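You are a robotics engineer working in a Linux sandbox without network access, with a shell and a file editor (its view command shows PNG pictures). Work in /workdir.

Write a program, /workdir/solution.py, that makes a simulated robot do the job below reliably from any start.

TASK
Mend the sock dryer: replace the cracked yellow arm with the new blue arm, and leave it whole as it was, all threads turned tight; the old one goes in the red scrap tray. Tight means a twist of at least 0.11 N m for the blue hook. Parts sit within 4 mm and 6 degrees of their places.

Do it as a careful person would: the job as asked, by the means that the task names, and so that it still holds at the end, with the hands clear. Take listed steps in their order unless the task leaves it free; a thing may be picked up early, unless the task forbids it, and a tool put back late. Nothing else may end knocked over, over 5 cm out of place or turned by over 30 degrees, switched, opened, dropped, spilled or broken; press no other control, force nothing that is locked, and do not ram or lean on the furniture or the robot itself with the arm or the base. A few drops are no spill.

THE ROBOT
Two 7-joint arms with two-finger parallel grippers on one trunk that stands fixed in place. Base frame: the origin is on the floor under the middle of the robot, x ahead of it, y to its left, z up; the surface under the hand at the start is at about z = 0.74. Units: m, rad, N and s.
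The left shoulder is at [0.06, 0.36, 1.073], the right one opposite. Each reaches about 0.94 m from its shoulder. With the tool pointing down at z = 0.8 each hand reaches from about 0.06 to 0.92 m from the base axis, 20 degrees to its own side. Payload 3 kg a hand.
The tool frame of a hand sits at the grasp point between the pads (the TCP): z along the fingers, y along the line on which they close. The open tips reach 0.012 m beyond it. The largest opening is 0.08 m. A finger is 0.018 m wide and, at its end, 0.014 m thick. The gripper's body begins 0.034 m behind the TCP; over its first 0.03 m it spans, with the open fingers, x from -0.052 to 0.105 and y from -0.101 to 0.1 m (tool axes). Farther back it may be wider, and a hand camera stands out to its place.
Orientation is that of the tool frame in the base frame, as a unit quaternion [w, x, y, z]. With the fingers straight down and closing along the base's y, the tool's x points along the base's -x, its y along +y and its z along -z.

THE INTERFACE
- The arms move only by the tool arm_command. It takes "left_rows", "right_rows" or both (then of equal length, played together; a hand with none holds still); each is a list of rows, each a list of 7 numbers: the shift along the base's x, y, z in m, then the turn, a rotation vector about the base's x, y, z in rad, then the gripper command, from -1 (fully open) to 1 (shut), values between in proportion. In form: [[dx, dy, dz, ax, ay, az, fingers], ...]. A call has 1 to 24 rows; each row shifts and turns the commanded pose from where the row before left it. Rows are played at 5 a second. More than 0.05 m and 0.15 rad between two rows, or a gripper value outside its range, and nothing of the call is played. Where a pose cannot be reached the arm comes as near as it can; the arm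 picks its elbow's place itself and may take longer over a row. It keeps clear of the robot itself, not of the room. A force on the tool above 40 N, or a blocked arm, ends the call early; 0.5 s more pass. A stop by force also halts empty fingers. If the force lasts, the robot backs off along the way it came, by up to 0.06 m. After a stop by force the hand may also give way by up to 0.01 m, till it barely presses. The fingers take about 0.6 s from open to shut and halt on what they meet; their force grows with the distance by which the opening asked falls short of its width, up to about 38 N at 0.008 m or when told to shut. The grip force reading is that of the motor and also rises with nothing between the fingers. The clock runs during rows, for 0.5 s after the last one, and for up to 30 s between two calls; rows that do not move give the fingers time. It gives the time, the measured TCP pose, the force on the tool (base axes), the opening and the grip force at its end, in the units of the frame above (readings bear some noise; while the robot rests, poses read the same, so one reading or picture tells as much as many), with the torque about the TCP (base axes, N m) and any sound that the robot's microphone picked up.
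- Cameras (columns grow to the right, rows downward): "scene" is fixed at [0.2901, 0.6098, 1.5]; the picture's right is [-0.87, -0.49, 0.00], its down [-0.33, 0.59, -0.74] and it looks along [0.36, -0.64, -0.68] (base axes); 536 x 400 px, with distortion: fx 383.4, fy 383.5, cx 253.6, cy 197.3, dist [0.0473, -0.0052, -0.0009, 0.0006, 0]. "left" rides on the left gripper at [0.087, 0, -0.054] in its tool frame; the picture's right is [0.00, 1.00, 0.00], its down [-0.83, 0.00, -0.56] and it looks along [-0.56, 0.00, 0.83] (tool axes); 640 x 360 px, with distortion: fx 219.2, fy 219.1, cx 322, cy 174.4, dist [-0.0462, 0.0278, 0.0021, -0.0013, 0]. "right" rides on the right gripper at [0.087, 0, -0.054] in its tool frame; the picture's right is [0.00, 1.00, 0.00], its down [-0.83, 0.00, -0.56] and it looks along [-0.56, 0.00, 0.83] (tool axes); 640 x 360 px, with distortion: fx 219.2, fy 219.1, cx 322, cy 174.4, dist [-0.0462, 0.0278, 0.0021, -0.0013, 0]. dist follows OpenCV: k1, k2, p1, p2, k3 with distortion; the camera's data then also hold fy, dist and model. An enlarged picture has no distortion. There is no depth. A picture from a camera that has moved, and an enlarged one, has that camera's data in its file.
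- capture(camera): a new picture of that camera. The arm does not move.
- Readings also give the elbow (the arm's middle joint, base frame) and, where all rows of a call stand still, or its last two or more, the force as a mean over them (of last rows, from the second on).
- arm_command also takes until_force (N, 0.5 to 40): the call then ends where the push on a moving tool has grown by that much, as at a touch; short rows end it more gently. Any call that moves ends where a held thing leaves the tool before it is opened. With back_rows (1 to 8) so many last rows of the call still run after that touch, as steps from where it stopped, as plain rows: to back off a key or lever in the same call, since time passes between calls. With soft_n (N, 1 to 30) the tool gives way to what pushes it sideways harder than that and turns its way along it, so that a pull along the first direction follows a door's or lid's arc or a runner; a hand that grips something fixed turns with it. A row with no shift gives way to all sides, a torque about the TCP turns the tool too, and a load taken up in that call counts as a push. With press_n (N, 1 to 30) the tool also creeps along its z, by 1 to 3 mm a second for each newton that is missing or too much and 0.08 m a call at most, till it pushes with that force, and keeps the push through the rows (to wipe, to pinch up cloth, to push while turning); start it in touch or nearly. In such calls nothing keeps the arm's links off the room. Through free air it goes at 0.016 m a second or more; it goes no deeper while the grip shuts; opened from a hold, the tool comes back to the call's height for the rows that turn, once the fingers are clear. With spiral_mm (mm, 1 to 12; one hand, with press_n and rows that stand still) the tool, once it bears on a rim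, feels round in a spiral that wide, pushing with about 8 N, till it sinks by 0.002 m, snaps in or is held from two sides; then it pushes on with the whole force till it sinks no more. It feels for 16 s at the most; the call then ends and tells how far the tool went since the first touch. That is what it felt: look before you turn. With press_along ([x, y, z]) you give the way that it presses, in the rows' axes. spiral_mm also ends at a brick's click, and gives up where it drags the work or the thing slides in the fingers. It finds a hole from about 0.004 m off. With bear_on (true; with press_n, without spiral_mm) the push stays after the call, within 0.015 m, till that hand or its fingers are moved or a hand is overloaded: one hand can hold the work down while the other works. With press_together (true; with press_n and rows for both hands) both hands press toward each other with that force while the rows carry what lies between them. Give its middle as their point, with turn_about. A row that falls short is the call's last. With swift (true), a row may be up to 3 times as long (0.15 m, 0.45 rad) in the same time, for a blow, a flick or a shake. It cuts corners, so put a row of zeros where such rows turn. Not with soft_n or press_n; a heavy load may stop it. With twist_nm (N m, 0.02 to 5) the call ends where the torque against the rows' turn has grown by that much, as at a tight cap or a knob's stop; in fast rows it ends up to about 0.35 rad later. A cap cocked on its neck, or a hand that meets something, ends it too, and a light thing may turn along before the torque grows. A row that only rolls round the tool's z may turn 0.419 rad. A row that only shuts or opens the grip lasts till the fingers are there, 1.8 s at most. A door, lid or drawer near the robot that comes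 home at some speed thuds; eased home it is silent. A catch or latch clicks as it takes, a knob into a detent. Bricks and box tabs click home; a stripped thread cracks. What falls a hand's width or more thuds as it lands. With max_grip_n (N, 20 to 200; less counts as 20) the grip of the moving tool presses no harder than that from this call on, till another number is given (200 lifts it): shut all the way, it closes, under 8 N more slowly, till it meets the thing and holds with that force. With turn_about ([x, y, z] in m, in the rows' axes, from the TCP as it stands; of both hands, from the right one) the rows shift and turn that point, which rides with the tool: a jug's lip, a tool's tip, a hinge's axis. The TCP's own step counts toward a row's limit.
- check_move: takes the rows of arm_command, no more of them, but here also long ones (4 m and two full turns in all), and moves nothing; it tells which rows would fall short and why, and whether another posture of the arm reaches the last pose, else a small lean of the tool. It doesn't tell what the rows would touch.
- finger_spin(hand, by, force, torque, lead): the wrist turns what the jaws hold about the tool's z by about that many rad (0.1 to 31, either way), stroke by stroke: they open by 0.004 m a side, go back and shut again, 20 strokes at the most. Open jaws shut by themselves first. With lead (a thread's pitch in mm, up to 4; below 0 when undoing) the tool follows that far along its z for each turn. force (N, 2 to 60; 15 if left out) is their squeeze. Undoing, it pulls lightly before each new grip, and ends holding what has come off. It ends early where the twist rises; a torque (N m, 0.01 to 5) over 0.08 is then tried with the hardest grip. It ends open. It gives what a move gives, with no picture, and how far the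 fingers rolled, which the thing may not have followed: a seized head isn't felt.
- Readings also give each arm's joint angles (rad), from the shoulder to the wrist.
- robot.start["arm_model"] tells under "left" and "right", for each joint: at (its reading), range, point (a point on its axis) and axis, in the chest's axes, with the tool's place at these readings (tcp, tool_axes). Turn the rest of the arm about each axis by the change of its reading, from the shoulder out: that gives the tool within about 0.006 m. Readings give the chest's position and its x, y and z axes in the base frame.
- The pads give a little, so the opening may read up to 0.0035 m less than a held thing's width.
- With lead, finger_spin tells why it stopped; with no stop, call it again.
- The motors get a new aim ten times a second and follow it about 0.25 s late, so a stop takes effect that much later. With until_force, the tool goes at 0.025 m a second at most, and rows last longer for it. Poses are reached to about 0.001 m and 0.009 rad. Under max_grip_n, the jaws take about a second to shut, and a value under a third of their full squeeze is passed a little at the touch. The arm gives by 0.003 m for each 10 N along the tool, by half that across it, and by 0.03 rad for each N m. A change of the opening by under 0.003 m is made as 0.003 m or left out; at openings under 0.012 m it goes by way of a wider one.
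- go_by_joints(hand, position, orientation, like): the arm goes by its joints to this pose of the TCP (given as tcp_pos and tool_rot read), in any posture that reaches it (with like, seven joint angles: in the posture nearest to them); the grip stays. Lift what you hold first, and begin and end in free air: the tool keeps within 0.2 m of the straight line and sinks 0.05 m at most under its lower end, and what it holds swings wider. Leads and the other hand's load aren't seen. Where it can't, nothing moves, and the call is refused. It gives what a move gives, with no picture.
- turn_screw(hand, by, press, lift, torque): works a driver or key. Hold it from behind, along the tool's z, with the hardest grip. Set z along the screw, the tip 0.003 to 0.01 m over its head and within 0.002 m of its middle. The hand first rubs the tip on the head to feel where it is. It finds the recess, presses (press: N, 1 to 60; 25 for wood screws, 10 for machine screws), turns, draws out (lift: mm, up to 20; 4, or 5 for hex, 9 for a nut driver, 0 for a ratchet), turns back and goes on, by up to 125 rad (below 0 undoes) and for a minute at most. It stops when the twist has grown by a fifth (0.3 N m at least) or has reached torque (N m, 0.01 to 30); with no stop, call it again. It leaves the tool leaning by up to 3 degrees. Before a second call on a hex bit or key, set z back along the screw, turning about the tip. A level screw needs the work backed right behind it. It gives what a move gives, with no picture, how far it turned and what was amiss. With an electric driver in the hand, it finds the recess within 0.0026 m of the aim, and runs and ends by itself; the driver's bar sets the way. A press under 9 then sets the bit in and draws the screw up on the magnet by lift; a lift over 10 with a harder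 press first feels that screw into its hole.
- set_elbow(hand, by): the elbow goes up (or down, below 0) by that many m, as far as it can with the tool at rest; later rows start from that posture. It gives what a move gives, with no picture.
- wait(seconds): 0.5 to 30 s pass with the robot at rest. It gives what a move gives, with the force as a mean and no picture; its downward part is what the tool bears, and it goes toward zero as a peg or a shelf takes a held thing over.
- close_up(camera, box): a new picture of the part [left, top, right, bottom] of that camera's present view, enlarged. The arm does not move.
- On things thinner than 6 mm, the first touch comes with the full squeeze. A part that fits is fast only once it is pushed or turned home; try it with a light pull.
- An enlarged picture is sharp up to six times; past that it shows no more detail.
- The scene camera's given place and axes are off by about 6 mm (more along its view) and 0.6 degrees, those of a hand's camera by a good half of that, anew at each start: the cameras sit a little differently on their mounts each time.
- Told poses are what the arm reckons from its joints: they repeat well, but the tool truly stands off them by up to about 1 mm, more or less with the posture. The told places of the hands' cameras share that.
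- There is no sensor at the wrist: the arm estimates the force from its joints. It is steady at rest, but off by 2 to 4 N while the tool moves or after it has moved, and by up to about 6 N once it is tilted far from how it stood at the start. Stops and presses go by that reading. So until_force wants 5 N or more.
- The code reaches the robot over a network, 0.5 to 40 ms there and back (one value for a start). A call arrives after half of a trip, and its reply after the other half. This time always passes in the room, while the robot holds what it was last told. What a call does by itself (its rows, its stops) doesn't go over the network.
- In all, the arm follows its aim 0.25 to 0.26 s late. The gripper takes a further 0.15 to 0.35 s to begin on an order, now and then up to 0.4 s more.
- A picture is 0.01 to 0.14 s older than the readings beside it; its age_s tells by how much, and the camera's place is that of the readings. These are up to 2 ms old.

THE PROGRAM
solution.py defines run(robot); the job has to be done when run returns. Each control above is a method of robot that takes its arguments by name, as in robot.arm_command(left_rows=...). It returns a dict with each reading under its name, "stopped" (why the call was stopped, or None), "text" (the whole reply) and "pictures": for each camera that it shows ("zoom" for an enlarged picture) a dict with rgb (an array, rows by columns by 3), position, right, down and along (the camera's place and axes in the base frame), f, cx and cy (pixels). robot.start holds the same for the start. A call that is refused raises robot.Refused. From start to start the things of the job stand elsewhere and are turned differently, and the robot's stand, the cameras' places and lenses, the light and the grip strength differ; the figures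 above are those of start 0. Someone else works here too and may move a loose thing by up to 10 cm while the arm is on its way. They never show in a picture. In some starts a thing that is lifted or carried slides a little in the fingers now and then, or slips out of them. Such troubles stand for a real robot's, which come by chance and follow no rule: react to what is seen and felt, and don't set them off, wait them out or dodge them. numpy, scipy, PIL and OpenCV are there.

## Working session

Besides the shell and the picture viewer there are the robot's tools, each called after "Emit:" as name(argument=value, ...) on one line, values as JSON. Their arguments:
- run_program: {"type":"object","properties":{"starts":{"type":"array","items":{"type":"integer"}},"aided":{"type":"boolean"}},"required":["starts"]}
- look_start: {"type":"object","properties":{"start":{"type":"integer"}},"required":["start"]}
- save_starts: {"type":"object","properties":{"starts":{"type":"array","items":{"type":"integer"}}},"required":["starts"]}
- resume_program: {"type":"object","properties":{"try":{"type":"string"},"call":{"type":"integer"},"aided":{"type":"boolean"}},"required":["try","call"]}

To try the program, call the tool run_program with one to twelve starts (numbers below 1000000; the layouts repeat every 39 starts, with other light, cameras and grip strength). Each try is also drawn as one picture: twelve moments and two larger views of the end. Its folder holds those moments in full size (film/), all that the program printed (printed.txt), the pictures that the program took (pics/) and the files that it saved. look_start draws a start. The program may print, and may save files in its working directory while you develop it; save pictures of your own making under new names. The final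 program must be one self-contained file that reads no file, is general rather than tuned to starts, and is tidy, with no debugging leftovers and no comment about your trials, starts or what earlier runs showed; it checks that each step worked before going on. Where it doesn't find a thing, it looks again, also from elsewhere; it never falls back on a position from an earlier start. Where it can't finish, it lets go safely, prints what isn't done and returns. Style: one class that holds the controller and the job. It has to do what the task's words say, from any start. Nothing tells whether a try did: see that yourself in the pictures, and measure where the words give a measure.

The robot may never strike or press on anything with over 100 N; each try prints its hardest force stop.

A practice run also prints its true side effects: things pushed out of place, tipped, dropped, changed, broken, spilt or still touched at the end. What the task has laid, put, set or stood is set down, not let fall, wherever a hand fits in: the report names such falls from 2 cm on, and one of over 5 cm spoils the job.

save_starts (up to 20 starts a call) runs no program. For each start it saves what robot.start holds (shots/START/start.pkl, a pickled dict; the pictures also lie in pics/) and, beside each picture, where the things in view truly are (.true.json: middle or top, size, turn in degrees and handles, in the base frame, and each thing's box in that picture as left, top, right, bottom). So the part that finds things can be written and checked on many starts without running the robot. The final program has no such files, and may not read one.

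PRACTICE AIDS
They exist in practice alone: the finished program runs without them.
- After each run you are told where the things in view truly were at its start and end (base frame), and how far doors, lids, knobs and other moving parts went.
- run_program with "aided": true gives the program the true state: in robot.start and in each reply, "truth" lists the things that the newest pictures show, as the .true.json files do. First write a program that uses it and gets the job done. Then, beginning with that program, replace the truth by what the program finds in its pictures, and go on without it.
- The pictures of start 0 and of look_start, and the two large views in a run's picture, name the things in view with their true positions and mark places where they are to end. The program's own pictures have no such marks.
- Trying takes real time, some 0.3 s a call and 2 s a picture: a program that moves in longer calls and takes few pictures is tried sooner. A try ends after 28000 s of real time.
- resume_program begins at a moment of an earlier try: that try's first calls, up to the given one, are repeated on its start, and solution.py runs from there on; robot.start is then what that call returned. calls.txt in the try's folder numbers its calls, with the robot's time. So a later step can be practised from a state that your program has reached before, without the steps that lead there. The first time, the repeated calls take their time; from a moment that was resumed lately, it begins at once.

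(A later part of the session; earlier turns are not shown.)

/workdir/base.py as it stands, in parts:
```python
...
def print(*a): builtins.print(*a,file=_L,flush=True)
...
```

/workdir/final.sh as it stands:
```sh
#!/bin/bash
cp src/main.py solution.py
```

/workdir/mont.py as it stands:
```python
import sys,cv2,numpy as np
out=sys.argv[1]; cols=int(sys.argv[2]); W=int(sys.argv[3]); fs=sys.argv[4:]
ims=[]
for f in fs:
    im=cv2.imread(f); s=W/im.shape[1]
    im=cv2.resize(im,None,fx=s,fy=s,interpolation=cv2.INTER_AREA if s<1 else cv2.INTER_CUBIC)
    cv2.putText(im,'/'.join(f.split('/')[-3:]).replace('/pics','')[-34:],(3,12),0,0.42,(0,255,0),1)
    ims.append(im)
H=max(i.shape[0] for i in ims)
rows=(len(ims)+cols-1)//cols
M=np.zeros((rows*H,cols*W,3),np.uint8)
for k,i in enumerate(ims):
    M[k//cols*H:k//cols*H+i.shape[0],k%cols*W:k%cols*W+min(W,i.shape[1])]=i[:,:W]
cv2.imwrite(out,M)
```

Emit:
run_program(starts=[128,129,130,131,132,133,134,135,136,137,138,139])

```text
start 128: the program ran to its end; ended at 584 s after 372 calls; force stops 0; side effects: none; picture: runs/067_start128/film.png
truly, at the start (base frame, m): blue arm middle [0.68, -0.145, 0.785], turned -90.0 degrees; blue arm middle [0.762, -0.097, 0.785], turned -30.0 degrees; blue arm middle [0.762, -0.003, 0.785], turned 30.0 degrees; blue arm middle [0.68, 0.045, 0.785], turned 90.0 degrees; blue arm middle [0.673, -0.38, 0.797], turned 0.0 degrees; blue arm middle [0.598, -0.097, 0.785], turned -150.0 degrees; hub lid middle [0.68, -0.05, 0.83], turned -90.0 degrees; blue hook middle [0.68, -0.05, 0.882], turned -90.0 degrees; cracked yellow arm middle [0.598, -0.003, 0.785], turned 150.0 degrees; scrap tray top [0.68, 0.29, 0.744], turned -90.0 degrees; red scrap tray middle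 [0.68, 0.29, 0.755], turned -90.0 degrees
truly, at the end (base frame, m): blue arm middle [0.68, -0.145, 0.785], turned -90.0 degrees; blue arm middle [0.762, -0.097, 0.785], turned -30.0 degrees; blue arm middle [0.762, -0.003, 0.785], turned 30.0 degrees; blue arm middle [0.68, 0.045, 0.785], turned 90.0 degrees; blue arm middle [0.598, -0.002, 0.785], turned 150.0 degrees; blue arm middle [0.598, -0.097, 0.785], turned -150.0 degrees; hub lid middle [0.681, -0.051, 0.83], turned -91.0 degrees; blue hook middle [0.68, -0.05, 0.882], turned -94.0 degrees; cracked yellow arm middle [0.676, 0.254, 0.749], turned 178.0 degrees; scrap tray top [0.68, 0.29, 0.744], turned -90.0 degrees
The hook bore a twist of 0.52 N m.
The dryer is mended and the old arm is in the tray.

start 129: the program ran to its end; ended at 570 s after 361 calls; force stops 0; side effects: none; picture: runs/067_start129/film.png
truly, at the start (base frame, m): blue arm middle [0.73, -0.245, 0.785], turned -90.0 degrees; blue arm middle [0.812, -0.197, 0.785], turned -30.0 degrees; blue arm middle [0.812, -0.103, 0.785], turned 30.0 degrees; blue arm middle [0.73, -0.055, 0.785], turned 90.0 degrees; blue arm middle [0.723, -0.48, 0.797], turned 0.0 degrees; blue arm middle [0.648, -0.197, 0.785], turned -150.0 degrees; hub lid middle [0.73, -0.15, 0.83], turned -90.0 degrees; blue hook middle [0.73, -0.15, 0.882], turned -90.0 degrees; cracked yellow arm middle [0.648, -0.103, 0.785], turned 150.0 degrees; scrap tray top [0.73, 0.19, 0.744], turned -90.0 degrees
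truly, at the end (base frame, m): blue arm middle [0.73, -0.245, 0.785], turned -90.0 degrees; blue arm middle [0.812, -0.197, 0.785], turned -30.0 degrees; blue arm middle [0.812, -0.103, 0.785], turned 30.0 degrees; blue arm middle [0.73, -0.055, 0.785], turned 90.0 degrees; blue arm middle [0.648, -0.103, 0.785], turned 150.0 degrees; blue arm middle [0.648, -0.197, 0.785], turned -150.0 degrees; hub lid middle [0.731, -0.15, 0.83], turned -88.0 degrees; blue hook middle [0.73, -0.15, 0.882], turned -92.0 degrees; cracked yellow arm middle [0.729, 0.159, 0.749], turned 174.0 degrees; scrap tray top [0.73, 0.19, 0.744], turned -90.0 degrees
The hook bore a twist of 0.70 N m.
The dryer is mended and the old arm is in the tray.

start 130: the program ran to its end; ended at 584 s after 368 calls; force stops 0; side effects: none; picture: runs/067_start130/film.png
truly, at the start (base frame, m): blue arm middle [0.78, -0.045, 0.785], turned -90.0 degrees; blue arm middle [0.862, 0.003, 0.785], turned -30.0 degrees; blue arm middle [0.862, 0.097, 0.785], turned 30.0 degrees; blue arm middle [0.78, 0.144, 0.785], turned 90.0 degrees; blue arm middle [0.773, -0.28, 0.797], turned 0.0 degrees; blue arm middle [0.698, 0.003, 0.785], turned -150.0 degrees; hub lid middle [0.78, 0.05, 0.83], turned -90.0 degrees; blue hook middle [0.78, 0.05, 0.882], turned -90.0 degrees; cracked yellow arm middle [0.698, 0.097, 0.785], turned 150.0 degrees; scrap tray top [0.78, 0.39, 0.744], turned -90.0 degrees
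truly, at the end (base frame, m): blue arm middle [0.78, -0.045, 0.785], turned -90.0 degrees; blue arm middle [0.862, 0.003, 0.785], turned -30.0 degrees; blue arm middle [0.862, 0.097, 0.785], turned 30.0 degrees; blue arm middle [0.78, 0.144, 0.785], turned 90.0 degrees; blue arm middle [0.698, 0.097, 0.785], turned 150.0 degrees; blue arm middle [0.698, 0.003, 0.785], turned -150.0 degrees; hub lid middle [0.78, 0.049, 0.83], turned -90.0 degrees; blue hook middle [0.78, 0.05, 0.882], turned -90.0 degrees; cracked yellow arm middle [0.77, 0.358, 0.749], turned 171.0 degrees; scrap tray top [0.779, 0.395, 0.744], turned -91.0 degrees
The hook bore a twist of 0.57 N m.
The dryer is mended and the old arm is in the tray.

start 131: the program ran to its end; ended at 610 s after 398 calls; force stops 0; side effects: none; picture: runs/067_start131/film.png
truly, at the start (base frame, m): blue arm middle [0.68, -0.145, 0.785], turned -90.0 degrees; blue arm middle [0.762, -0.097, 0.785], turned -30.0 degrees; blue arm middle [0.762, -0.003, 0.785], turned 30.0 degrees; blue arm middle [0.68, 0.044, 0.785], turned 90.0 degrees; blue arm middle [0.673, -0.38, 0.797], turned 0.0 degrees; blue arm middle [0.598, -0.097, 0.785], turned -150.0 degrees; hub lid middle [0.68, -0.05, 0.83], turned -90.0 degrees; blue hook middle [0.68, -0.05, 0.882], turned -90.0 degrees; cracked yellow arm middle [0.598, -0.003, 0.785], turned 150.0 degrees; scrap tray top [0.68, 0.29, 0.744], turned -90.0 degrees
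truly, at the end (base frame, m): blue arm middle [0.68, -0.145, 0.785], turned -90.0 degrees; blue arm middle [0.762, -0.097, 0.785], turned -30.0 degrees; blue arm middle [0.762, -0.003, 0.785], turned 30.0 degrees; blue arm middle [0.68, 0.044, 0.785], turned 90.0 degrees; blue arm middle [0.598, -0.003, 0.785], turned 150.0 degrees; blue arm middle [0.598, -0.097, 0.785], turned -150.0 degrees; hub lid middle [0.68, -0.051, 0.83], turned -93.0 degrees; blue hook middle [0.68, -0.05, 0.882], turned -92.0 degrees; cracked yellow arm middle [0.673, 0.258, 0.749], turned 177.0 degrees; scrap tray top [0.68, 0.29, 0.744], turned -90.0 degrees
The hook bore a twist of 0.58 N m.
The dryer is mended and the old arm is in the tray.

start 132: the program ran to its end; ended at 577 s after 349 calls; force stops 0; side effects: none; picture: runs/067_start132/film.png
truly, at the start (base frame, m): blue arm middle [0.68, -0.245, 0.785], turned -90.0 degrees; blue arm middle [0.762, -0.197, 0.785], turned -30.0 degrees; blue arm middle [0.762, -0.103, 0.785], turned 30.0 degrees; blue arm middle [0.68, -0.055, 0.785], turned 90.0 degrees; blue arm middle [0.673, -0.48, 0.797], turned 0.0 degrees; blue arm middle [0.598, -0.197, 0.785], turned -150.0 degrees; hub lid middle [0.68, -0.15, 0.83], turned -90.0 degrees; blue hook middle [0.68, -0.15, 0.882], turned -90.0 degrees; cracked yellow arm middle [0.598, -0.103, 0.785], turned 150.0 degrees; scrap tray top [0.68, 0.19, 0.744], turned -90.0 degrees
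truly, at the end (base frame, m): blue arm middle [0.68, -0.245, 0.785], turned -90.0 degrees; blue arm middle [0.762, -0.197, 0.785], turned -30.0 degrees; blue arm middle [0.762, -0.103, 0.785], turned 30.0 degrees; blue arm middle [0.68, -0.055, 0.785], turned 90.0 degrees; blue arm middle [0.598, -0.103, 0.785], turned 150.0 degrees; blue arm middle [0.598, -0.197, 0.785], turned -150.0 degrees; hub lid middle [0.679, -0.15, 0.83], turned -94.0 degrees; blue hook middle [0.68, -0.15, 0.882], turned -92.0 degrees; cracked yellow arm middle [0.679, 0.154, 0.749], turned 177.0 degrees; scrap tray top [0.68, 0.19, 0.744], turned -90.0 degrees
The hook bore a twist of 0.52 N m.
The dryer is mended and the old arm is in the tray.

start 133: the program ran to its end; ended at 730 s after 635 calls; force stops 0; side effects: none; picture: runs/067_start133/film.png
truly, at the start (base frame, m): blue arm middle [0.68, -0.095, 0.785], turned -90.0 degrees; blue arm middle [0.762, -0.047, 0.785], turned -30.0 degrees; blue arm middle [0.762, 0.047, 0.785], turned 30.0 degrees; blue arm middle [0.68, 0.094, 0.785], turned 90.0 degrees; blue arm middle [0.673, -0.33, 0.797], turned 0.0 degrees; blue arm middle [0.598, -0.047, 0.785], turned -150.0 degrees; hub lid middle [0.68, 0.0, 0.83], turned -90.0 degrees; blue hook middle [0.68, 0.0, 0.882], turned -90.0 degrees; cracked yellow arm middle [0.598, 0.047, 0.785], turned 150.0 degrees; scrap tray top [0.68, 0.34, 0.744], turned -90.0 degrees
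truly, at the end (base frame, m): blue arm middle [0.68, -0.095, 0.784], turned -90.0 degrees; blue arm middle [0.762, -0.047, 0.784], turned -30.0 degrees; blue arm middle [0.762, 0.047, 0.784], turned 30.0 degrees; blue arm middle [0.68, 0.094, 0.784], turned 90.0 degrees; blue arm middle [0.58, -0.559, 0.745], turned -180.0 degrees; blue arm middle [0.598, -0.047, 0.784], turned -150.0 degrees; hub lid middle [0.528, 0.178, 0.749], turned -120.0 degrees; blue hook middle [0.512, -0.208, 0.783], turned -120.0 degrees; cracked yellow arm middle [0.671, 0.312, 0.749], turned -179.0 degrees; scrap tray top [0.68, 0.339, 0.744], turned -90.0 degrees
Trouble: the new arm's tenon missed its slot.
Trouble: the new arm's tenon missed its slot.
Trouble: the new arm's tenon missed its slot.
Trouble: the new arm's tenon missed its slot.
Trouble: the new arm's tenon missed its slot.
Trouble: the new arm's tenon missed its slot.
Trouble: the new arm's tenon missed its slot.
Giving up: too much went wrong with the new arm. Not done: fit the new arm, put the lid back, screw the hook tight.

start 134: the program ran to its end; ended at 676 s after 416 calls; force stops 0; side effects: none; picture: runs/067_start134/film.png
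truly, at the start (base frame, m): blue arm middle [0.78, -0.045, 0.785], turned -90.0 degrees; blue arm middle [0.862, 0.003, 0.785], turned -30.0 degrees; blue arm middle [0.862, 0.097, 0.785], turned 30.0 degrees; blue arm middle [0.78, 0.144, 0.785], turned 90.0 degrees; blue arm middle [0.773, -0.28, 0.797], turned 0.0 degrees; blue arm middle [0.698, 0.003, 0.785], turned -150.0 degrees; hub lid middle [0.78, 0.05, 0.83], turned -90.0 degrees; blue hook middle [0.78, 0.05, 0.882], turned -90.0 degrees; cracked yellow arm middle [0.698, 0.097, 0.785], turned 150.0 degrees; scrap tray top [0.78, 0.39, 0.744], turned -90.0 degrees
truly, at the end (base frame, m): blue arm middle [0.78, -0.045, 0.785], turned -90.0 degrees; blue arm middle [0.862, 0.003, 0.785], turned -30.0 degrees; blue arm middle [0.862, 0.097, 0.785], turned 30.0 degrees; blue arm middle [0.78, 0.144, 0.785], turned 90.0 degrees; blue arm middle [0.698, 0.097, 0.785], turned 150.0 degrees; blue arm middle [0.698, 0.003, 0.785], turned -150.0 degrees; hub lid middle [0.781, 0.05, 0.83], turned 40.0 degrees; blue hook middle [0.78, 0.05, 0.882], turned -83.0 degrees; cracked yellow arm middle [0.773, 0.358, 0.749], turned 179.0 degrees; scrap tray top [0.78, 0.39, 0.744], turned -90.0 degrees
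Trouble: the lid slipped out of the left hand.
The hook bore a twist of 0.41 N m.
The dryer is mended and the old arm is in the tray.

start 135: the program ran to its end; ended at 558 s after 352 calls; force stops 0; side effects: none; picture: runs/067_start135/film.png
truly, at the start (base frame, m): blue arm middle [0.68, -0.095, 0.785], turned -90.0 degrees; blue arm middle [0.762, -0.047, 0.785], turned -30.0 degrees; blue arm middle [0.762, 0.047, 0.785], turned 30.0 degrees; blue arm middle [0.68, 0.095, 0.785], turned 90.0 degrees; blue arm middle [0.673, -0.33, 0.797], turned 0.0 degrees; blue arm middle [0.598, -0.047, 0.785], turned -150.0 degrees; hub lid middle [0.68, 0.0, 0.83], turned -90.0 degrees; blue hook middle [0.68, 0.0, 0.882], turned -90.0 degrees; cracked yellow arm middle [0.598, 0.047, 0.785], turned 150.0 degrees; scrap tray top [0.68, 0.34, 0.744], turned -90.0 degrees; red scrap tray middle [0.68, 0.34, 0.755], turned -90.0 degrees
truly, at the end (base frame, m): blue arm middle [0.68, -0.095, 0.785], turned -90.0 degrees; blue arm middle [0.762, -0.047, 0.785], turned -30.0 degrees; blue arm middle [0.762, 0.047, 0.785], turned 30.0 degrees; blue arm middle [0.68, 0.095, 0.785], turned 90.0 degrees; blue arm middle [0.598, 0.048, 0.785], turned 150.0 degrees; blue arm middle [0.598, -0.047, 0.785], turned -150.0 degrees; hub lid middle [0.679, 0.0, 0.83], turned -90.0 degrees; blue hook middle [0.68, 0.0, 0.882], turned -87.0 degrees; cracked yellow arm middle [0.672, 0.311, 0.749], turned 175.0 degrees; scrap tray top [0.68, 0.34, 0.744], turned -90.0 degrees
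The hook bore a twist of 0.40 N m.
The dryer is mended and the old arm is in the tray.

start 136: the program ran to its end; ended at 895 s after 578 calls; force stops 0; side effects: none; picture: runs/067_start136/film.png
truly, at the start (base frame, m): blue arm middle [0.68, -0.145, 0.785], turned -90.0 degrees; blue arm middle [0.762, -0.097, 0.785], turned -30.0 degrees; blue arm middle [0.762, -0.003, 0.785], turned 30.0 degrees; blue arm middle [0.68, 0.045, 0.785], turned 90.0 degrees; blue arm middle [0.673, -0.38, 0.797], turned 0.0 degrees; blue arm middle [0.598, -0.097, 0.785], turned -150.0 degrees; hub lid middle [0.68, -0.05, 0.83], turned -90.0 degrees; blue hook middle [0.68, -0.05, 0.882], turned -90.0 degrees; cracked yellow arm middle [0.598, -0.003, 0.785], turned 150.0 degrees; scrap tray top [0.68, 0.29, 0.744], turned -90.0 degrees; red scrap tray middle [0.68, 0.29, 0.755], turned -90.0 degrees
truly, at the end (base frame, m): blue arm middle [0.68, -0.145, 0.785], turned -90.0 degrees; blue arm middle [0.762, -0.097, 0.785], turned -30.0 degrees; blue arm middle [0.762, -0.003, 0.785], turned 30.0 degrees; blue arm middle [0.68, 0.045, 0.785], turned 90.0 degrees; blue arm middle [0.598, -0.002, 0.785], turned 150.0 degrees; blue arm middle [0.598, -0.097, 0.785], turned -150.0 degrees; hub lid middle [0.68, -0.049, 0.83], turned -90.0 degrees; blue hook middle [0.68, -0.05, 0.882], turned -87.0 degrees; cracked yellow arm middle [0.675, 0.278, 0.749], turned 2.0 degrees; scrap tray top [0.681, 0.276, 0.744], turned -88.0 degrees
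Trouble: the hook slipped out of the right hand.
Trouble: the fingers missed the lid.
Trouble: the old arm does not bear where it should.
The hook bore a twist of 0.41 N m.
The dryer is mended and the old arm is in the tray.

start 137: the program ran to its end; ended at 583 s after 371 calls; force stops 0; side effects: none; picture: runs/067_start137/film.png
truly, at the start (base frame, m): blue arm middle [0.68, -0.145, 0.785], turned -90.0 degrees; blue arm middle [0.762, -0.097, 0.785], turned -30.0 degrees; blue arm middle [0.762, -0.003, 0.785], turned 30.0 degrees; blue arm middle [0.68, 0.045, 0.785], turned 90.0 degrees; blue arm middle [0.673, -0.38, 0.797], turned 0.0 degrees; blue arm middle [0.598, -0.097, 0.785], turned -150.0 degrees; hub lid middle [0.68, -0.05, 0.83], turned -90.0 degrees; blue hook middle [0.68, -0.05, 0.882], turned -90.0 degrees; cracked yellow arm middle [0.598, -0.003, 0.785], turned 150.0 degrees; scrap tray top [0.68, 0.29, 0.744], turned -90.0 degrees; red scrap tray middle [0.68, 0.29, 0.755], turned -90.0 degrees
truly, at the end (base frame, m): blue arm middle [0.68, -0.145, 0.785], turned -90.0 degrees; blue arm middle [0.762, -0.097, 0.785], turned -30.0 degrees; blue arm middle [0.762, -0.003, 0.785], turned 30.0 degrees; blue arm middle [0.68, 0.045, 0.785], turned 90.0 degrees; blue arm middle [0.598, -0.002, 0.785], turned 150.0 degrees; blue arm middle [0.598, -0.097, 0.785], turned -150.0 degrees; hub lid middle [0.68, -0.051, 0.83], turned -90.0 degrees; blue hook middle [0.68, -0.05, 0.882], turned -89.0 degrees; cracked yellow arm middle [0.671, 0.255, 0.749], turned 178.0 degrees; scrap tray top [0.68, 0.29, 0.744], turned -90.0 degrees
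The hook bore a twist of 0.40 N m.
The dryer is mended and the old arm is in the tray.

start 138: the program ran to its end; ended at 503 s after 314 calls; force stops 0; side effects: none; picture: runs/067_start138/film.png
truly, at the start (base frame, m): blue arm middle [0.68, -0.145, 0.785], turned -90.0 degrees; blue arm middle [0.762, -0.097, 0.785], turned -30.0 degrees; blue arm middle [0.762, -0.003, 0.785], turned 30.0 degrees; blue arm middle [0.68, 0.044, 0.785], turned 90.0 degrees; blue arm middle [0.673, -0.38, 0.797], turned 0.0 degrees; blue arm middle [0.598, -0.097, 0.785], turned -150.0 degrees; hub lid middle [0.68, -0.05, 0.83], turned -90.0 degrees; blue hook middle [0.68, -0.05, 0.882], turned -90.0 degrees; cracked yellow arm middle [0.598, -0.003, 0.785], turned 150.0 degrees; scrap tray top [0.68, 0.29, 0.744], turned -90.0 degrees
truly, at the end (base frame, m): blue arm middle [0.68, -0.145, 0.784], turned -90.0 degrees; blue arm middle [0.762, -0.097, 0.784], turned -30.0 degrees; blue arm middle [0.762, -0.003, 0.784], turned 30.0 degrees; blue arm middle [0.68, 0.044, 0.784], turned 90.0 degrees; blue arm middle [0.673, -0.38, 0.797], turned 0.0 degrees; blue arm middle [0.598, -0.097, 0.784], turned -150.0 degrees; hub lid middle [0.511, 0.154, 0.749], turned -120.0 degrees; blue hook middle [0.511, -0.256, 0.783], turned -120.0 degrees; cracked yellow arm middle [0.598, -0.003, 0.785], turned 150.0 degrees; scrap tray top [0.68, 0.29, 0.744], turned -90.0 degrees
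Trouble: the old arm slipped out of the left hand.
Trouble: the old arm does not come free.
Trouble: the fingers missed the old arm.
Trouble: the fingers missed the old arm.
Trouble: the fingers missed the old arm.
Trouble: the fingers missed the old arm.
Trouble: the fingers missed the old arm.
Giving up: too much went wrong with the old arm. Not done: scrap the old arm, fit the new arm, put the lid back, screw the hook tight.

start 139: the program ran to its end; ended at 579 s after 373 calls; force stops 0; side effects: none; picture: runs/067_start139/film.png
truly, at the start (base frame, m): blue arm middle [0.68, -0.145, 0.785], turned -90.0 degrees; blue arm middle [0.762, -0.097, 0.785], turned -30.0 degrees; blue arm middle [0.762, -0.003, 0.785], turned 30.0 degrees; blue arm middle [0.68, 0.045, 0.785], turned 90.0 degrees; blue arm middle [0.673, -0.38, 0.797], turned 0.0 degrees; blue arm middle [0.598, -0.097, 0.785], turned -150.0 degrees; hub lid middle [0.68, -0.05, 0.83], turned -90.0 degrees; blue hook middle [0.68, -0.05, 0.882], turned -90.0 degrees; cracked yellow arm middle [0.598, -0.003, 0.785], turned 150.0 degrees; scrap tray top [0.68, 0.29, 0.744], turned -90.0 degrees
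truly, at the end (base frame, m): blue arm middle [0.68, -0.145, 0.785], turned -90.0 degrees; blue arm middle [0.762, -0.097, 0.785], turned -30.0 degrees; blue arm middle [0.762, -0.003, 0.785], turned 30.0 degrees; blue arm middle [0.68, 0.045, 0.785], turned 90.0 degrees; blue arm middle [0.598, -0.002, 0.785], turned 150.0 degrees; blue arm middle [0.598, -0.097, 0.785], turned -150.0 degrees; hub lid middle [0.68, -0.05, 0.83], turned -97.0 degrees; blue hook middle [0.68, -0.05, 0.882], turned -96.0 degrees; cracked yellow arm middle [0.673, 0.26, 0.749], turned 178.0 degrees; scrap tray top [0.68, 0.29, 0.744], turned -90.0 degrees
The hook bore a twist of 0.48 N m.
The dryer is mended and the old arm is in the tray.
```

```bash
cd /workdir
cat > tm.sh <<'EOF'
#!/bin/bash
# tm.sh RUN FROM TO : compact call durations
python - <<PY
t0=0; out=[]
for l in open('runs/$1/calls.txt'):
    n,t,_,name=l.split()[:4]; t=float(t)
    d=t-t0; t0=t
    if $2<=int(n)<=$3: out.append(('#%s:'%n if int(n)%10==0 else '')+({'arm_command':'%.1f'%d,'go_by_joints':'J','capture':'c','close_up':'z'}[name]))
print(' '.join(out))
PY
EOF
chmod +x tm.sh; ./tm.sh 067_start138 140 314; ls runs/067_start138/pics/*.png | sed 's/.*\///;s/.png//' | grep -v "left\|right\|scene" | tr '\n' ' '; echo; ls runs/067_start138/pics/*.png | wc -l;  ./tm.sh 067_start133 170 290; ls runs/067_start133/pics/*.png | sed 's/.*\///;s/.png//' | head -70 | tr '\n' ' '; cat off.py
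```

```text
#140:3.0 1.3 1.5 1.6 1.7 1.0 c J c J #150:c 2.3 c J 1.1 J 2.5 z 0.9 0.7 #160:0.8 0.7 0.7 0.7 2.6 1.5 1.5 2.6 1.7 J #170:1.5 J c 2.4 c 2.5 c J c 2.3 #180:c J 1.5 J 1.5 z 0.8 0.7 0.7 0.8 #190:0.7 2.5 1.5 1.6 1.5 1.4 1.3 1.6 1.5 1.5 #200:J J c J c 2.3 c J 1.5 J #210:1.5 z 0.8 0.7 0.7 0.8 0.7 0.7 2.5 1.6 #220:1.5 1.7 1.5 1.6 J J c J c 2.4 #230:c J 1.1 J 1.5 z 0.8 0.7 0.7 0.8 #240:0.7 0.7 2.5 1.3 1.6 1.5 1.5 1.6 J J #250:c J c 2.3 c J 1.1 J 1.6 z #260:0.8 2.5 1.5 1.3 1.6 1.5 1.5 J J c #270:J c 2.4 c J 1.1 J 1.5 z 0.8 #280:2.5 1.6 1.3 1.5 1.5 1.6 J J c J #290:c 2.4 c J 1.2 J 1.6 z 0.9 0.8 #300:0.7 2.5 1.3 1.6 1.5 1.5 1.5 J J c #310:J c 2.4 c J
006_zoom 011_zoom 015_zoom 021_zoom 026_zoom 031_zoom 037_zoom 132_zoom 163_zoom 187_zoom 217_zoom 246_zoom 271_zoom 297_zoom 317_zoom 338_zoom 
57
#170:0.9 1.2 1.4 4.8 1.9 1.5 0.9 c 0.9 c #180:J J c 1.8 J 1.5 z 0.7 0.8 0.7 #190:0.7 2.5 1.5 1.5 3.4 5.3 2.3 1.0 z 0.7 #200:z 0.9 0.8 0.7 0.7 0.9 0.7 2.4 1.6 z #210:2.2 0.7 z 0.8 z 0.7 0.8 2.5 1.2 z #220:2.2 0.7 z 0.7 z 0.7 0.7 0.8 0.7 0.7 #230:0.7 2.6 1.5 z 2.1 0.8 z 0.7 z 0.8 #240:0.7 2.6 1.6 z 2.2 0.7 z 0.8 z 0.8 #250:0.7 2.8 1.4 z 2.1 0.7 z 0.7 z 0.8 #260:0.7 0.7 0.7 0.9 0.7 2.8 1.6 z 2.2 0.7 #270:z 0.8 z 0.7 0.8 0.7 0.7 0.7 0.7 2.7 #280:1.6 z 2.1 0.8 z 0.8 z 0.7 0.7 0.8 #290:2.4
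000_left 000_right 000_scene 005_left 006_zoom 009_left 011_zoom 014_left 015_zoom 020_right 021_zoom 025_right 026_zoom 030_right 031_zoom 033_right 037_zoom 134_zoom 135_right 145_right 147_right 163_zoom 164_right 174_right 177_left 180_left 184_zoom 195_zoom 196_left 209_left 211_left 214_right 219_zoom 232_zoom 234_zoom 243_zoom 246_zoom 248_zoom 254_zoom 257_zoom 259_zoom 268_zoom 272_zoom 274_zoom 279_zoom 282_zoom 284_zoom 289_zoom 293_zoom 295_zoom 304_zoom 307_zoom 309_zoom 319_zoom 322_zoom 324_zoom 330_zoom 333_zoom 335_zoom 343_zoom 346_zoom 348_zoom 357_zoom 360_zoom 362_zoom 372_zoom 375_zoom 377_zoom 386_zoom 389_zoom """offline helpers: a job object from a saved start, views from saved pictures"""
import pickle,sys,json,numpy as np,cv2,importlib
sys.path.insert(0,'src')
from main import *
np.set_printoptions(precision=4,suppress=True,linewidth=200)
class R: pass
def P(T):
    return 'None' if T is None else f"[{T[0,3]*1e3:.1f} {T[1,3]*1e3:.1f} {T[2,3]*1e3:.1f} | {' '.join('%.1f'%v for v in Rotation.from_matrix(T[:3,:3]).as_euler('ZYX',degrees=True))}]"
def U(x,y,z,a,b,c): return frame(np.array([x,y,z])/1e3,Rotation.from_euler('ZYX',[a,b,c],degrees=True).as_matrix())
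def job(s):
    r=R(); r.start=pickle.load(open(f'shots/{s}/start.pkl','rb')); return DryerRepair(r)
def pic(path):
    p=json.load(open(path+'.json')); p['rgb']=cv2.imread(path+'.png')[...,::-1].copy(); return p
def draw(j,view,pose,pieces,hiders=(),k=1):
    im=np.clip(view['rgb'],0,255).astype(np.uint8).copy()
    im=cv2.resize(im,None,fx=k,fy=k,interpolation=cv2.INTER_CUBIC)
    T=inv(j.camera(view))@pose
    pts,_=j.outline(view,T,pieces,j.in_the_way(view,hiders))
    for u in j.pixels(view,apply(T,pts)): cv2.circle(im,tuple(int(v) for v in ((u+.5)*k-.5)*8),8,(0,255,0),-1,cv2.LINE_AA,3)
    return im[...,::-1]
import re,glob
def from_run(run):
    s=int(run.split('start')[1]); j=job(s)
    for h in ('right','left'): j.note(j.view(h,j.robot.start['pictures'][h]))
    for l in open(f'runs/{run}/log.txt'):
        m=re.search(r'mount (\w+) \[(.*?)\] dryer \[(.*?)\]',l)
        if m:
            f=lambda t:U(*[float(v) for v in t.replace('|',' ').split()])
            h=m[1]; j.mount[h]=j.told_mount[h]@f(m[2]); j.dryer[h]=f(m[3]); j.table=j.dryer[h][2,3]-j.HUB_HEIGHT; j.note_parts(j.dryer[h])
    return j
def wides(run):
    return [p[:-4] for p in sorted(glob.glob(f'runs/{run}/pics/*.png')) if ('left' in p or 'right' in p) and '000_' not in p]
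```

```bash
cd /workdir && A=runs/067_start138/pics; B=runs/067_start133/pics; python mont.py m.png 3 600 $A/187_zoom.png $A/217_zoom.png $A/246_zoom.png $B/232_zoom.png $B/234_zoom.png $B/243_zoom.png $B/254_zoom.png $B/268_zoom.png $B/279_zoom.png; cat $A/187_zoom.json; sed -n 1128,1137p src/main.py; sed -n 1780,1804p src/main.py
```

```text
{"position": [0.4903, 0.0573, 0.9183], "right": [0.4989, 0.8667, -0.0017], "down": [0.7071, -0.4059, 0.5791], "along": [0.5012, -0.2901, -0.8153], "f": 327.3, "cx": 306.1, "cy": 146.1, "age_s": 0.109}    def top_grips(self, name):
        """Grips from above on an upright part: (the tool's pose in the part's frame, width), the best first."""
        if name == "hook":
            return [(frame((x, 0, 0.075), (0, 0, turn)) @ self.DOWN, 0.008)
                    for x in (-0.011, 0.011) for turn in (0, np.pi)]
        if name == "lid":
            return [(frame((0, 0, 0.0195), (0, 0, turn)) @ self.DOWN, 0.032) for turn in np.arange(16) * np.pi / 8]
        return [(frame((x, 0, -0.007), (0, 0, np.pi)) @ self.DOWN, 0.01)
                for x in ((0.052, 0.077, 0.114) if name == "new arm" else (0.114, 0.077))]

    def scrap(self, name):
        """Lay the old arm in the tray, after a last look at where that stands."""
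        hand = self.fetch(name, self.tray_place, self.nearest_hand(self.pose["tray"]))
        for _ in range(3):
            place = self.tray_place(hand, self.held[hand][1])
            if place is None:
                break
            self.hover(hand, place)
            before = self.pose["tray"]
            seen, share = self.glance(hand, "tray", before)
            if not self.is_match("tray", share):
                self.locate(hand, "tray")
                continue
            self.pose["tray"] = self.grounded(hand, "tray", seen)
            if norm(seen[:2, 3] - before[:2, 3]) < 0.008:
                return self.put_down(hand, place)
        raise RuntimeError("the hand did not get over the tray")

    def fit_arm(self, name):
        """Let the new arm into its slot."""
        hand = self.fetch_for(name, self.slot())
        self.find_socket(hand)
        self.work_in(hand)
        self.let_go(hand)
```

View /workdir/m.png

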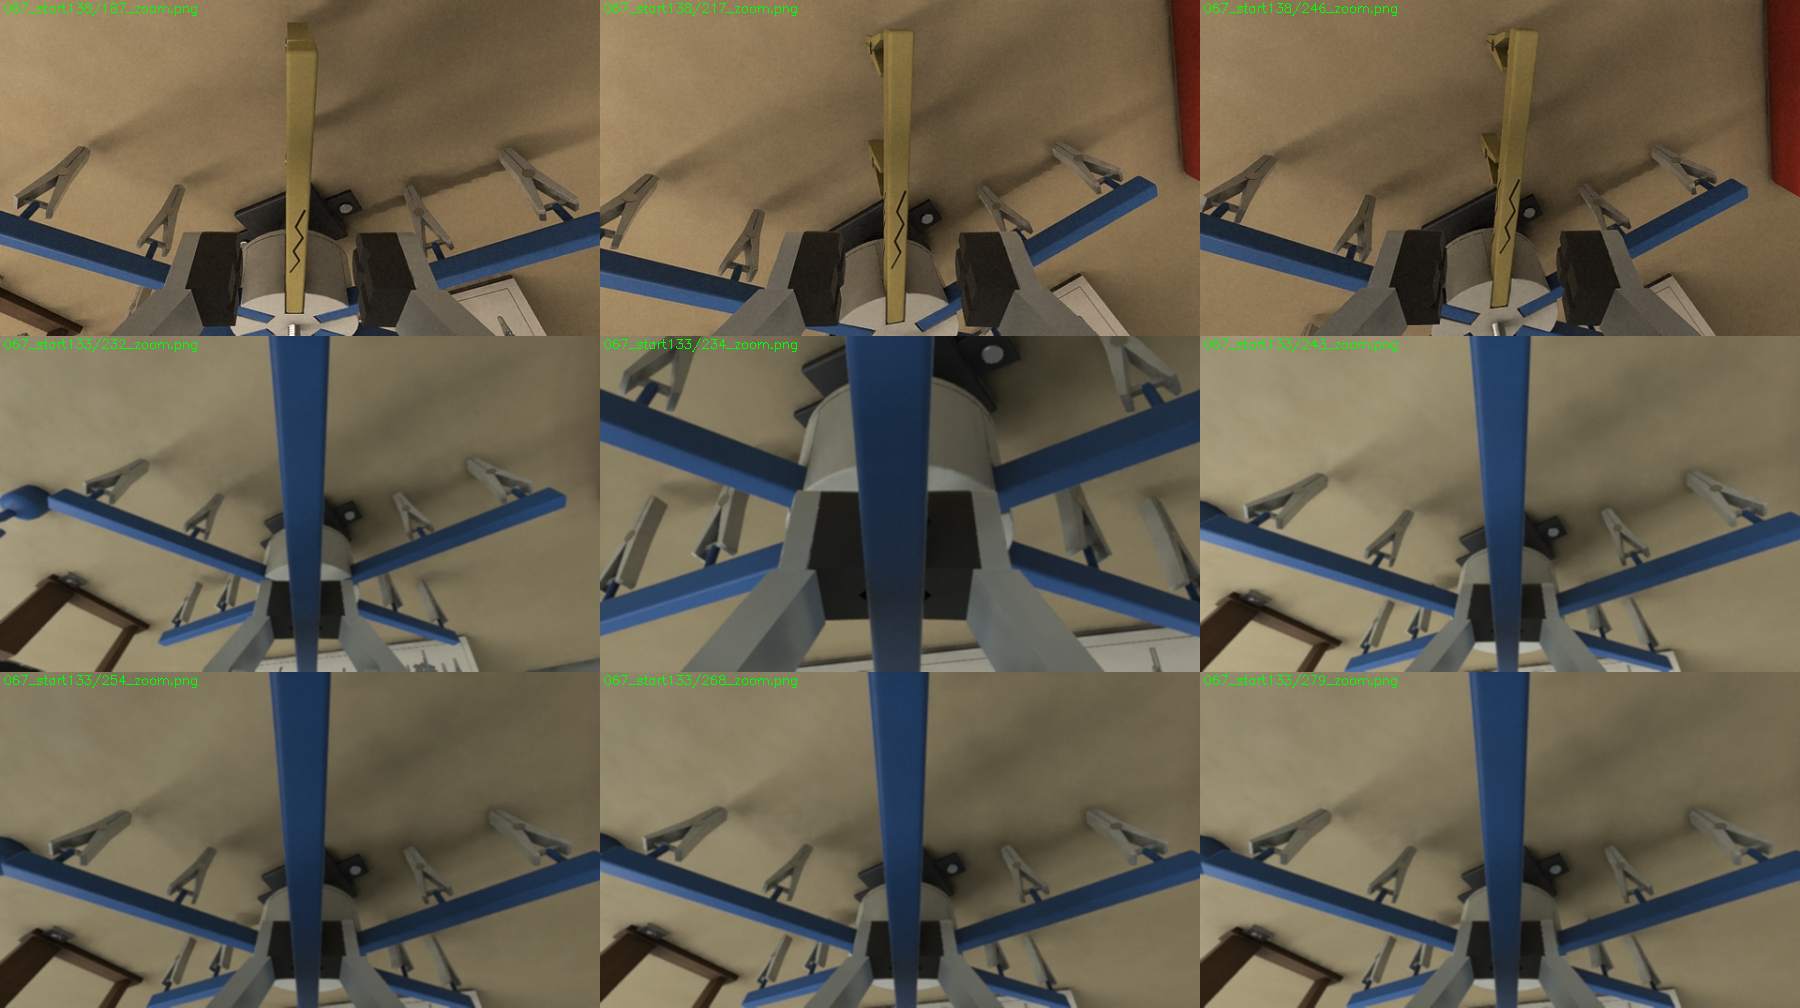

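```bash
cd /workdir && cat > solution.py <<'EOF'
import json
def run(robot):
    s = robot.start
    for h in ("left", "right"): print(h, s.get(h + "_tcp_pos"), s.get(h + "_tool_rot"), s.get(h + "_contact_force"), s.get(h + "_opening"))
    for cam in ("right", "scene"):
        r = robot.capture(camera=cam)
        tr = r["truth"] if isinstance(r["truth"], list) else r["truth"]["things"]
        for t in tr:
            if t["name"] == "blue arm" and t["centre"][2] > 0.79: print(json.dumps(t))
EOF
sed -n 866,876p src/main.py; sed -n 931,1001p src/main.py; sed -n 1375,1398p src/main.py
```

```text
    def glance(self, hand, name, pose):
        """Look for a thing that rests as at this pose, there or not far off; (pose, share matched)."""
        colour, pieces, _ = self.THINGS[name]
        view, axes = self.look(hand), self.centred(name, pose)
        there, share = self.refine([view], pieces, colour, pose, (0.008, 0.008, 0.001, 0.01, 0.01, 0.03), axes,
                                   self.lookalikes(hand, name), 0.014)
        rest = frame((0, 0, pose[2, 3] - self.table), pose[:3, :3])
        elsewhere, better = self.spot(view, name, [rest], axes[:3, 3], 0.15)
        bias = 0.02 if name == "hook" else 0.25
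        return (elsewhere, better) if better > share + bias else (there, share)

    def recognise(self, views, name, middle):
        """The pose of a thing that may lie in any way, from several views; (pose, share matched)."""
        colour, pieces, _ = self.THINGS[name]
        others, corners = self.lookalikes(views[0]["hand"], name), np.vstack(self.pieces(name))
        rolls = {"lid": (0, np.pi), "hook": (0, 1.74, -1.74)}.get(name, (np.pi / 2, -np.pi / 2))
        rests = [raised(rest, -apply(rest, corners)[:, 2].min())
                 for rest in (frame(turn=(roll, 0, 0)) for roll in rolls)]
        guesses = [(self.spot(view, name, [raised(rest, level)], middle, radius)[0], 0.02, 0.05) for view in views
                   for rest in rests for level, radius in ((0, 0.3), (0, 0.08), (self.HUB_HEIGHT, 0.08))]
        guesses += [(pose, 0.15, 0) for cloud in self.carve(views, name, middle) for pose in self.drape(name, cloud)]
        guesses = [guess for guess in guesses if guess[0] is not None]
        if name == "hook":    # only the gap in its ring tells it from its mirror image
            guesses += [(pose @ frame(turn=(0, 0, np.pi)), lean, favour) for pose, lean, favour in guesses]
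        found = [(0.0, None, 0.0)]
        for pose, lean, favour in guesses:
            pose, share = self.refine(views, pieces, colour, pose, (0.005, 0.005, 0.005, lean, lean, 0.15),
                                      self.centred(name, pose), others)
            if name == "lid":
                pose = self.upper_side(views, pose)
            height = apply(pose, corners)[:, 2].min() - self.table
            if height > -0.008:
                found.append((share + favour - 0.1 * (height > 0.008), pose, share))
        return max(found, key=lambda item: item[0])[1:]

    def hunt(self, hand, name, middle):
        """Take three views of a place and search them for a fallen thing; (pose, share matched)."""
        self.work_with(hand)
        if hand not in self.held:
            self.set_opening(hand, 0.08)
        views = []
        for swing, back in ((-0.9, 0.13), (0.0, -0.02), (0.9, 0.13)):
            self.travel(hand, self.viewpoint(hand, middle, 0.27, back, swing))
            views.append(self.look(hand))
        return self.recognise(views, name, middle)

    def sightings(self, hand, name):
        """Ever wider searches for a thing, each of which gives (pose, share matched)."""
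        last = self.pose[name]
        middle, hub = self.centred(name, last)[:3, 3], self.dryer[hand][:3, 3]
        if name not in self.lost or self.on_stud(hand, last):
            for height, back, swing in ((0.25, 0.05, 0), (0.3, 0.1, 0.7), (0.3, 0.1, -0.7)):
                self.work_with(hand)
                self.travel(hand, self.viewpoint(hand, middle, height, back, swing))
                yield self.glance(hand, name, last)
        yield self.hunt(hand, name, middle)
        if name == "lid" and norm(middle[:2] - hub[:2]) < 0.02:
            yield self.glance(hand, name, self.dryer[hand])
        for shift in ((-0.1, 0), (-0.1, -0.3), (-0.1, 0.3), (0.1, -0.15), (0.1, 0.15)):
            place = frame(hub + np.r_[shift, 0])
            yield self.hunt(self.nearest_hand(place), name, place[:3, 3])

    def grounded(self, hand, name, pose):
        """The pose, put right down on the table or the tray's floor if it is nearly there."""
        if name == "tray":
            return frame((*pose[:2, 3], self.table), (0, 0, heading(pose)))
        corners = apply(pose, np.vstack(self.pieces(name)))
        floor = self.sample(self.relief(hand, [name]), self.cells(corners))
        gap = (corners[:, 2] - np.where(floor < self.table + 0.008, floor, self.table)).min()
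        return raised(pose, -gap) if abs(gap) < 0.0045 else pose

    def locate(self, hand, name):
        """Find a thing anew, starting where it was last known to be."""
        for pose, share in self.sightings(hand, name):
            if self.is_match(name, share):
                if name == "lid":
                    pose = pose @ frame(turn=(0, 0, heading(self.pose[name]) - heading(pose)))
                self.pose[name] = self.grounded(hand, name, pose)
                self.lost.discard(name)
                return
        raise LookupError(f"the {name} was not found")

    def fetch(self, name, aim, user):
        """Get a part into a hand that can bring it to its destination (see choose_grip); returns the hand."""
        for _ in range(8):
            hand = self.holder(name)
            if hand is None:
                choice = self.choose_grip(name, aim)
                if choice is None:
                    self.rake_out(name)
                    continue
                hand, grip = choice
                self.work_with(hand)
                self.pick_up(hand, name, grip)
                if self.tool(hand)[2, 3] < self.table + 0.05:
                    self.draw_clear(hand)
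                elif name != "hook" or not self.on_stud(hand, self.everything()[name]):
                    self.draw_out(hand, 0.045)
            self.work_with(hand)
            if aim(hand, self.held[hand][1]) is not None:
                return hand
            if not self.hand_over(hand, aim):
                self.put_aside(hand, user)
                self.locate(user, name)
        raise RuntimeError(f"the {name} could not be taken the right way")
```

Emit:
resume_program(try="067_start133", call=208, aided=true)

```text
start 133: the program ran to its end; ended at 332 s after 2 calls; force stops 0; side effects: dryer arm is still touched; picture: runs/068_start133/film.png
truly, at the start (base frame, m): blue arm middle [0.68, -0.095, 0.785], turned -90.0 degrees; blue arm middle [0.762, -0.047, 0.785], turned -30.0 degrees; blue arm middle [0.762, 0.047, 0.785], turned 30.0 degrees; blue arm middle [0.68, 0.094, 0.785], turned 90.0 degrees; blue arm middle [0.673, -0.33, 0.797], turned 0.0 degrees; blue arm middle [0.598, -0.047, 0.785], turned -150.0 degrees; hub lid middle [0.68, 0.0, 0.83], turned -90.0 degrees; blue hook middle [0.68, 0.0, 0.882], turned -90.0 degrees; cracked yellow arm middle [0.598, 0.047, 0.785], turned 150.0 degrees; scrap tray top [0.68, 0.34, 0.744], turned -90.0 degrees
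truly, at the end (base frame, m): blue arm middle [0.68, -0.095, 0.784], turned -90.0 degrees; blue arm middle [0.762, -0.047, 0.784], turned -30.0 degrees; blue arm middle [0.762, 0.047, 0.784], turned 30.0 degrees; blue arm middle [0.68, 0.094, 0.784], turned 90.0 degrees; blue arm middle [0.6, 0.047, 0.822], turned 150.0 degrees; blue arm middle [0.598, -0.047, 0.784], turned -150.0 degrees; hub lid middle [0.528, 0.178, 0.749], turned -120.0 degrees; blue hook middle [0.512, -0.208, 0.783], turned -120.0 degrees; cracked yellow arm middle [0.671, 0.312, 0.749], turned -179.0 degrees; scrap tray top [0.68, 0.339, 0.744], turned -90.0 degrees; red scrap tray middle [0.68, 0.339, 0.755], turned -90.0 degrees; leaflet middle [1.037, -0.122, 0.873], turned -105.0 degrees
left [0.3304, 0.3598, 1.0693] [0.0, 0.001, 1.0, -0.001] [-1.4, -1.0, -0.7] 0.0279
right [0.6198, 0.0358, 0.8511] [0.01, 0.261, 0.965, -0.001] [-1.8, 0.4, 0.0] 0.0099
{"name": "blue arm", "centre": [0.6, 0.047, 0.822], "size": [0.157, 0.01, 0.07], "yaw": 150.0, "tilt": 1, "foot_top_z": [0.786, 0.858]}
{"name": "blue arm", "centre": [0.6, 0.047, 0.822], "size": [0.157, 0.01, 0.07], "yaw": 150.0, "tilt": 1, "foot_top_z": [0.786, 0.858]}
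```

Emit:
save_starts(starts=[138])

```text
shots/138: start.pkl, pics/000_scene.true.json, pics/000_right.true.json, pics/000_left.true.json
```

```bash
cd /workdir && ./final.sh; ls runs/067_start138/pics/*.png | sed 's/.*\///;s/.png//' | sed -n 17,40p | tr '\n' ' '; echo; ./tm.sh 067_start136 100 420;  ls runs/067_start136/pics/*.png | sed 's/.*\///;s/.png//' | sed -n 17,110p | tr '\n' ' '; sed -n 662,676p src/main.py; sed -n 711,726p src/main.py
```

```text
037_zoom 132_zoom 133_right 143_right 145_right 163_zoom 164_right 174_right 176_right 179_right 181_right 187_zoom 203_right 205_right 207_right 210_right 212_right 217_zoom 236_right 238_right 240_right 246_zoom 262_right 264_right 
#100:1.9 2.5 0.8 1.7 1.5 5.2 0.9 2.1 3.4 1.9 #110:1.0 J c 2.3 c 2.4 c J c 1.8 #120:2.6 0.9 0.7 0.8 0.7 0.7 0.8 0.7 2.5 1.5 #130:1.6 3.3 5.1 0.7 z c 1.4 0.9 2.9 1.1 #140:1.6 1.5 1.8 2.9 c J c J c 2.4 #150:c J 1.1 J 1.8 z 0.8 0.7 0.7 0.7 #160:0.8 0.7 2.5 1.4 1.5 3.3 5.2 0.7 z c #170:1.0 z c 1.7 0.7 3.0 1.0 1.5 5.1 1.9 #180:1.5 1.1 c 0.9 c J J c 1.7 J #190:1.5 z 0.7 0.8 0.7 0.7 0.8 0.7 2.5 1.6 #200:1.5 3.3 5.4 2.3 1.0 z 0.8 z 0.7 0.8 #210:0.7 0.7 0.8 0.7 2.9 z 3.0 0.9 3.4 0.7 #220:1.5 1.6 1.5 2.7 c z J c 1.7 2.3 #230:1.8 z 0.8 0.7 0.7 0.7 0.8 0.7 2.5 1.6 #240:1.5 1.7 1.6 1.7 2.4 c 1.3 2.3 1.7 z #250:0.8 0.7 0.8 0.7 0.7 0.8 2.5 1.5 1.6 1.7 #260:5.4 1.7 0.7 z 0.7 z 0.8 0.8 0.7 0.7 #270:0.7 0.8 3.4 0.7 2.0 1.5 0.9 2.0 c z #280:1.7 c J J c 1.7 1.0 1.7 z 0.8 #290:0.7 0.7 0.8 0.7 0.7 2.6 1.3 1.5 1.8 z #300:5.9 0.7 1.7 z c z c 2.2 1.7 1.5 #310:1.0 1.2 5.4 2.0 0.8 z z c 1.0 z #320:c 1.6 0.7 3.0 1.1 1.5 1.5 1.8 0.9 c #330:c J J c J J c 1.9 J 1.9 #340:z 0.8 0.7 0.7 0.8 0.7 0.7 2.6 1.3 1.5 #350:1.8 z c z 5.5 5.9 0.7 z c z #360:J z 1.6 0.9 z 0.8 0.7 0.8 0.7 0.7 #370:2.6 1.5 1.5 1.6 1.5 0.9 J 8.1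 0.7 z #380:c z 0.8 5.3 0.8 5.3 2.5 5.4 0.7 5.4 #390:1.1 0.7 c z z 5.5 3.6 0.9 z c #400:1.6 1.5 3.1 1.0 1.5 4.9 2.1 1.8 J J #410:c 1.9 0.9 1.7 z 0.8 0.7 0.8 0.7 0.7 #420:0.8
037_zoom 137_right 139_right 141_right 144_right 162_zoom 163_right 173_right 175_right 177_right 179_right 185_zoom 199_zoom 200_left 202_zoom 203_left 214_left 216_left 220_right 224_zoom 239_zoom 241_zoom 250_zoom 260_right 261_zoom 263_right 267_zoom 282_right 286_zoom 301_zoom 303_zoom 317_right 318_zoom 320_right 323_left 327_zoom 339_zoom 343_zoom 344_left 345_zoom 346_left 356_zoom 357_zoom 358_left 360_zoom 361_left 370_left 371_left 375_right 378_left 382_zoom 394_zoom 395_left 396_zoom 400_zoom 401_left 402_zoom 404_zoom 407_zoom 423_zoom 424_right 425_zoom 437_right 438_zoom 439_zoom 444_zoom 445_right 456_left 460_zoom 474_zoom 475_left 485_left 486_left 489_right 495_zoom 506_zoom 507_left 508_zoom 512_zoom 513_left 514_zoom 516_zoom 517_right 518_zoom 521_zoom 539_zoom 541_zoom 629_right 630_zoom     def lookalikes(self, hand, name):
        """Pieces near which a thing's outline cannot be told from the rest."""
        colour = self.THINGS[name][0]
        own = {"blue": self.sound_arms([self.BAR]), "grey": [self.HUB - (0, 0, 0.004)] + self.sound_arms(self.PEGS)}
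        pieces = [apply(self.dryer[hand], piece) for piece in own.get(colour, [])]
        for other, pose in self.everything().items():
            if other != name and (self.THINGS[other][0] == colour or self.holder(other)):
                pieces += [apply(pose, piece) for piece in self.THINGS[other][1]]
        return pieces

    @staticmethod
    def is_match(name, share):
        """Whether enough of a thing's outline was matched; yellow stands out least from the table."""
        return share > (0.45 if name == "old arm" else 0.55)

    def find_spare(self, view):
        """The pose of the new arm on its rack, or None; the rack's block marks the tenon's end."""
        pose, share = self.spot(view, "new arm", [frame((0, 0, self.RACK_HEIGHT))],
                                self.dryer[view["hand"]][:3, 3], 0.6, [self.BAR])
        if share < 0.5:
            return None
        poses = [pose, pose @ frame((0.157, 0, 0), (0, 0, np.pi))]
        brown = [self.mask(view, "brown")[self.shadow(view, [apply(inv(self.camera(view)) @ pose, self.RACK[0])]) > 0]
                 for pose in poses]
        brown = [values.mean() if values.size else 0 for values in brown]
        return poses[np.argmax(brown)] if max(brown) > 0.35 and np.ptp(brown) > 0.15 else None

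    def note_parts(self, dryer):
        self.pose.update({"old arm": dryer @ self.slot(0, self.ARM_SAG), "lid": dryer,
                          "hook": raised(dryer, self.LID_HEIGHT)})
```

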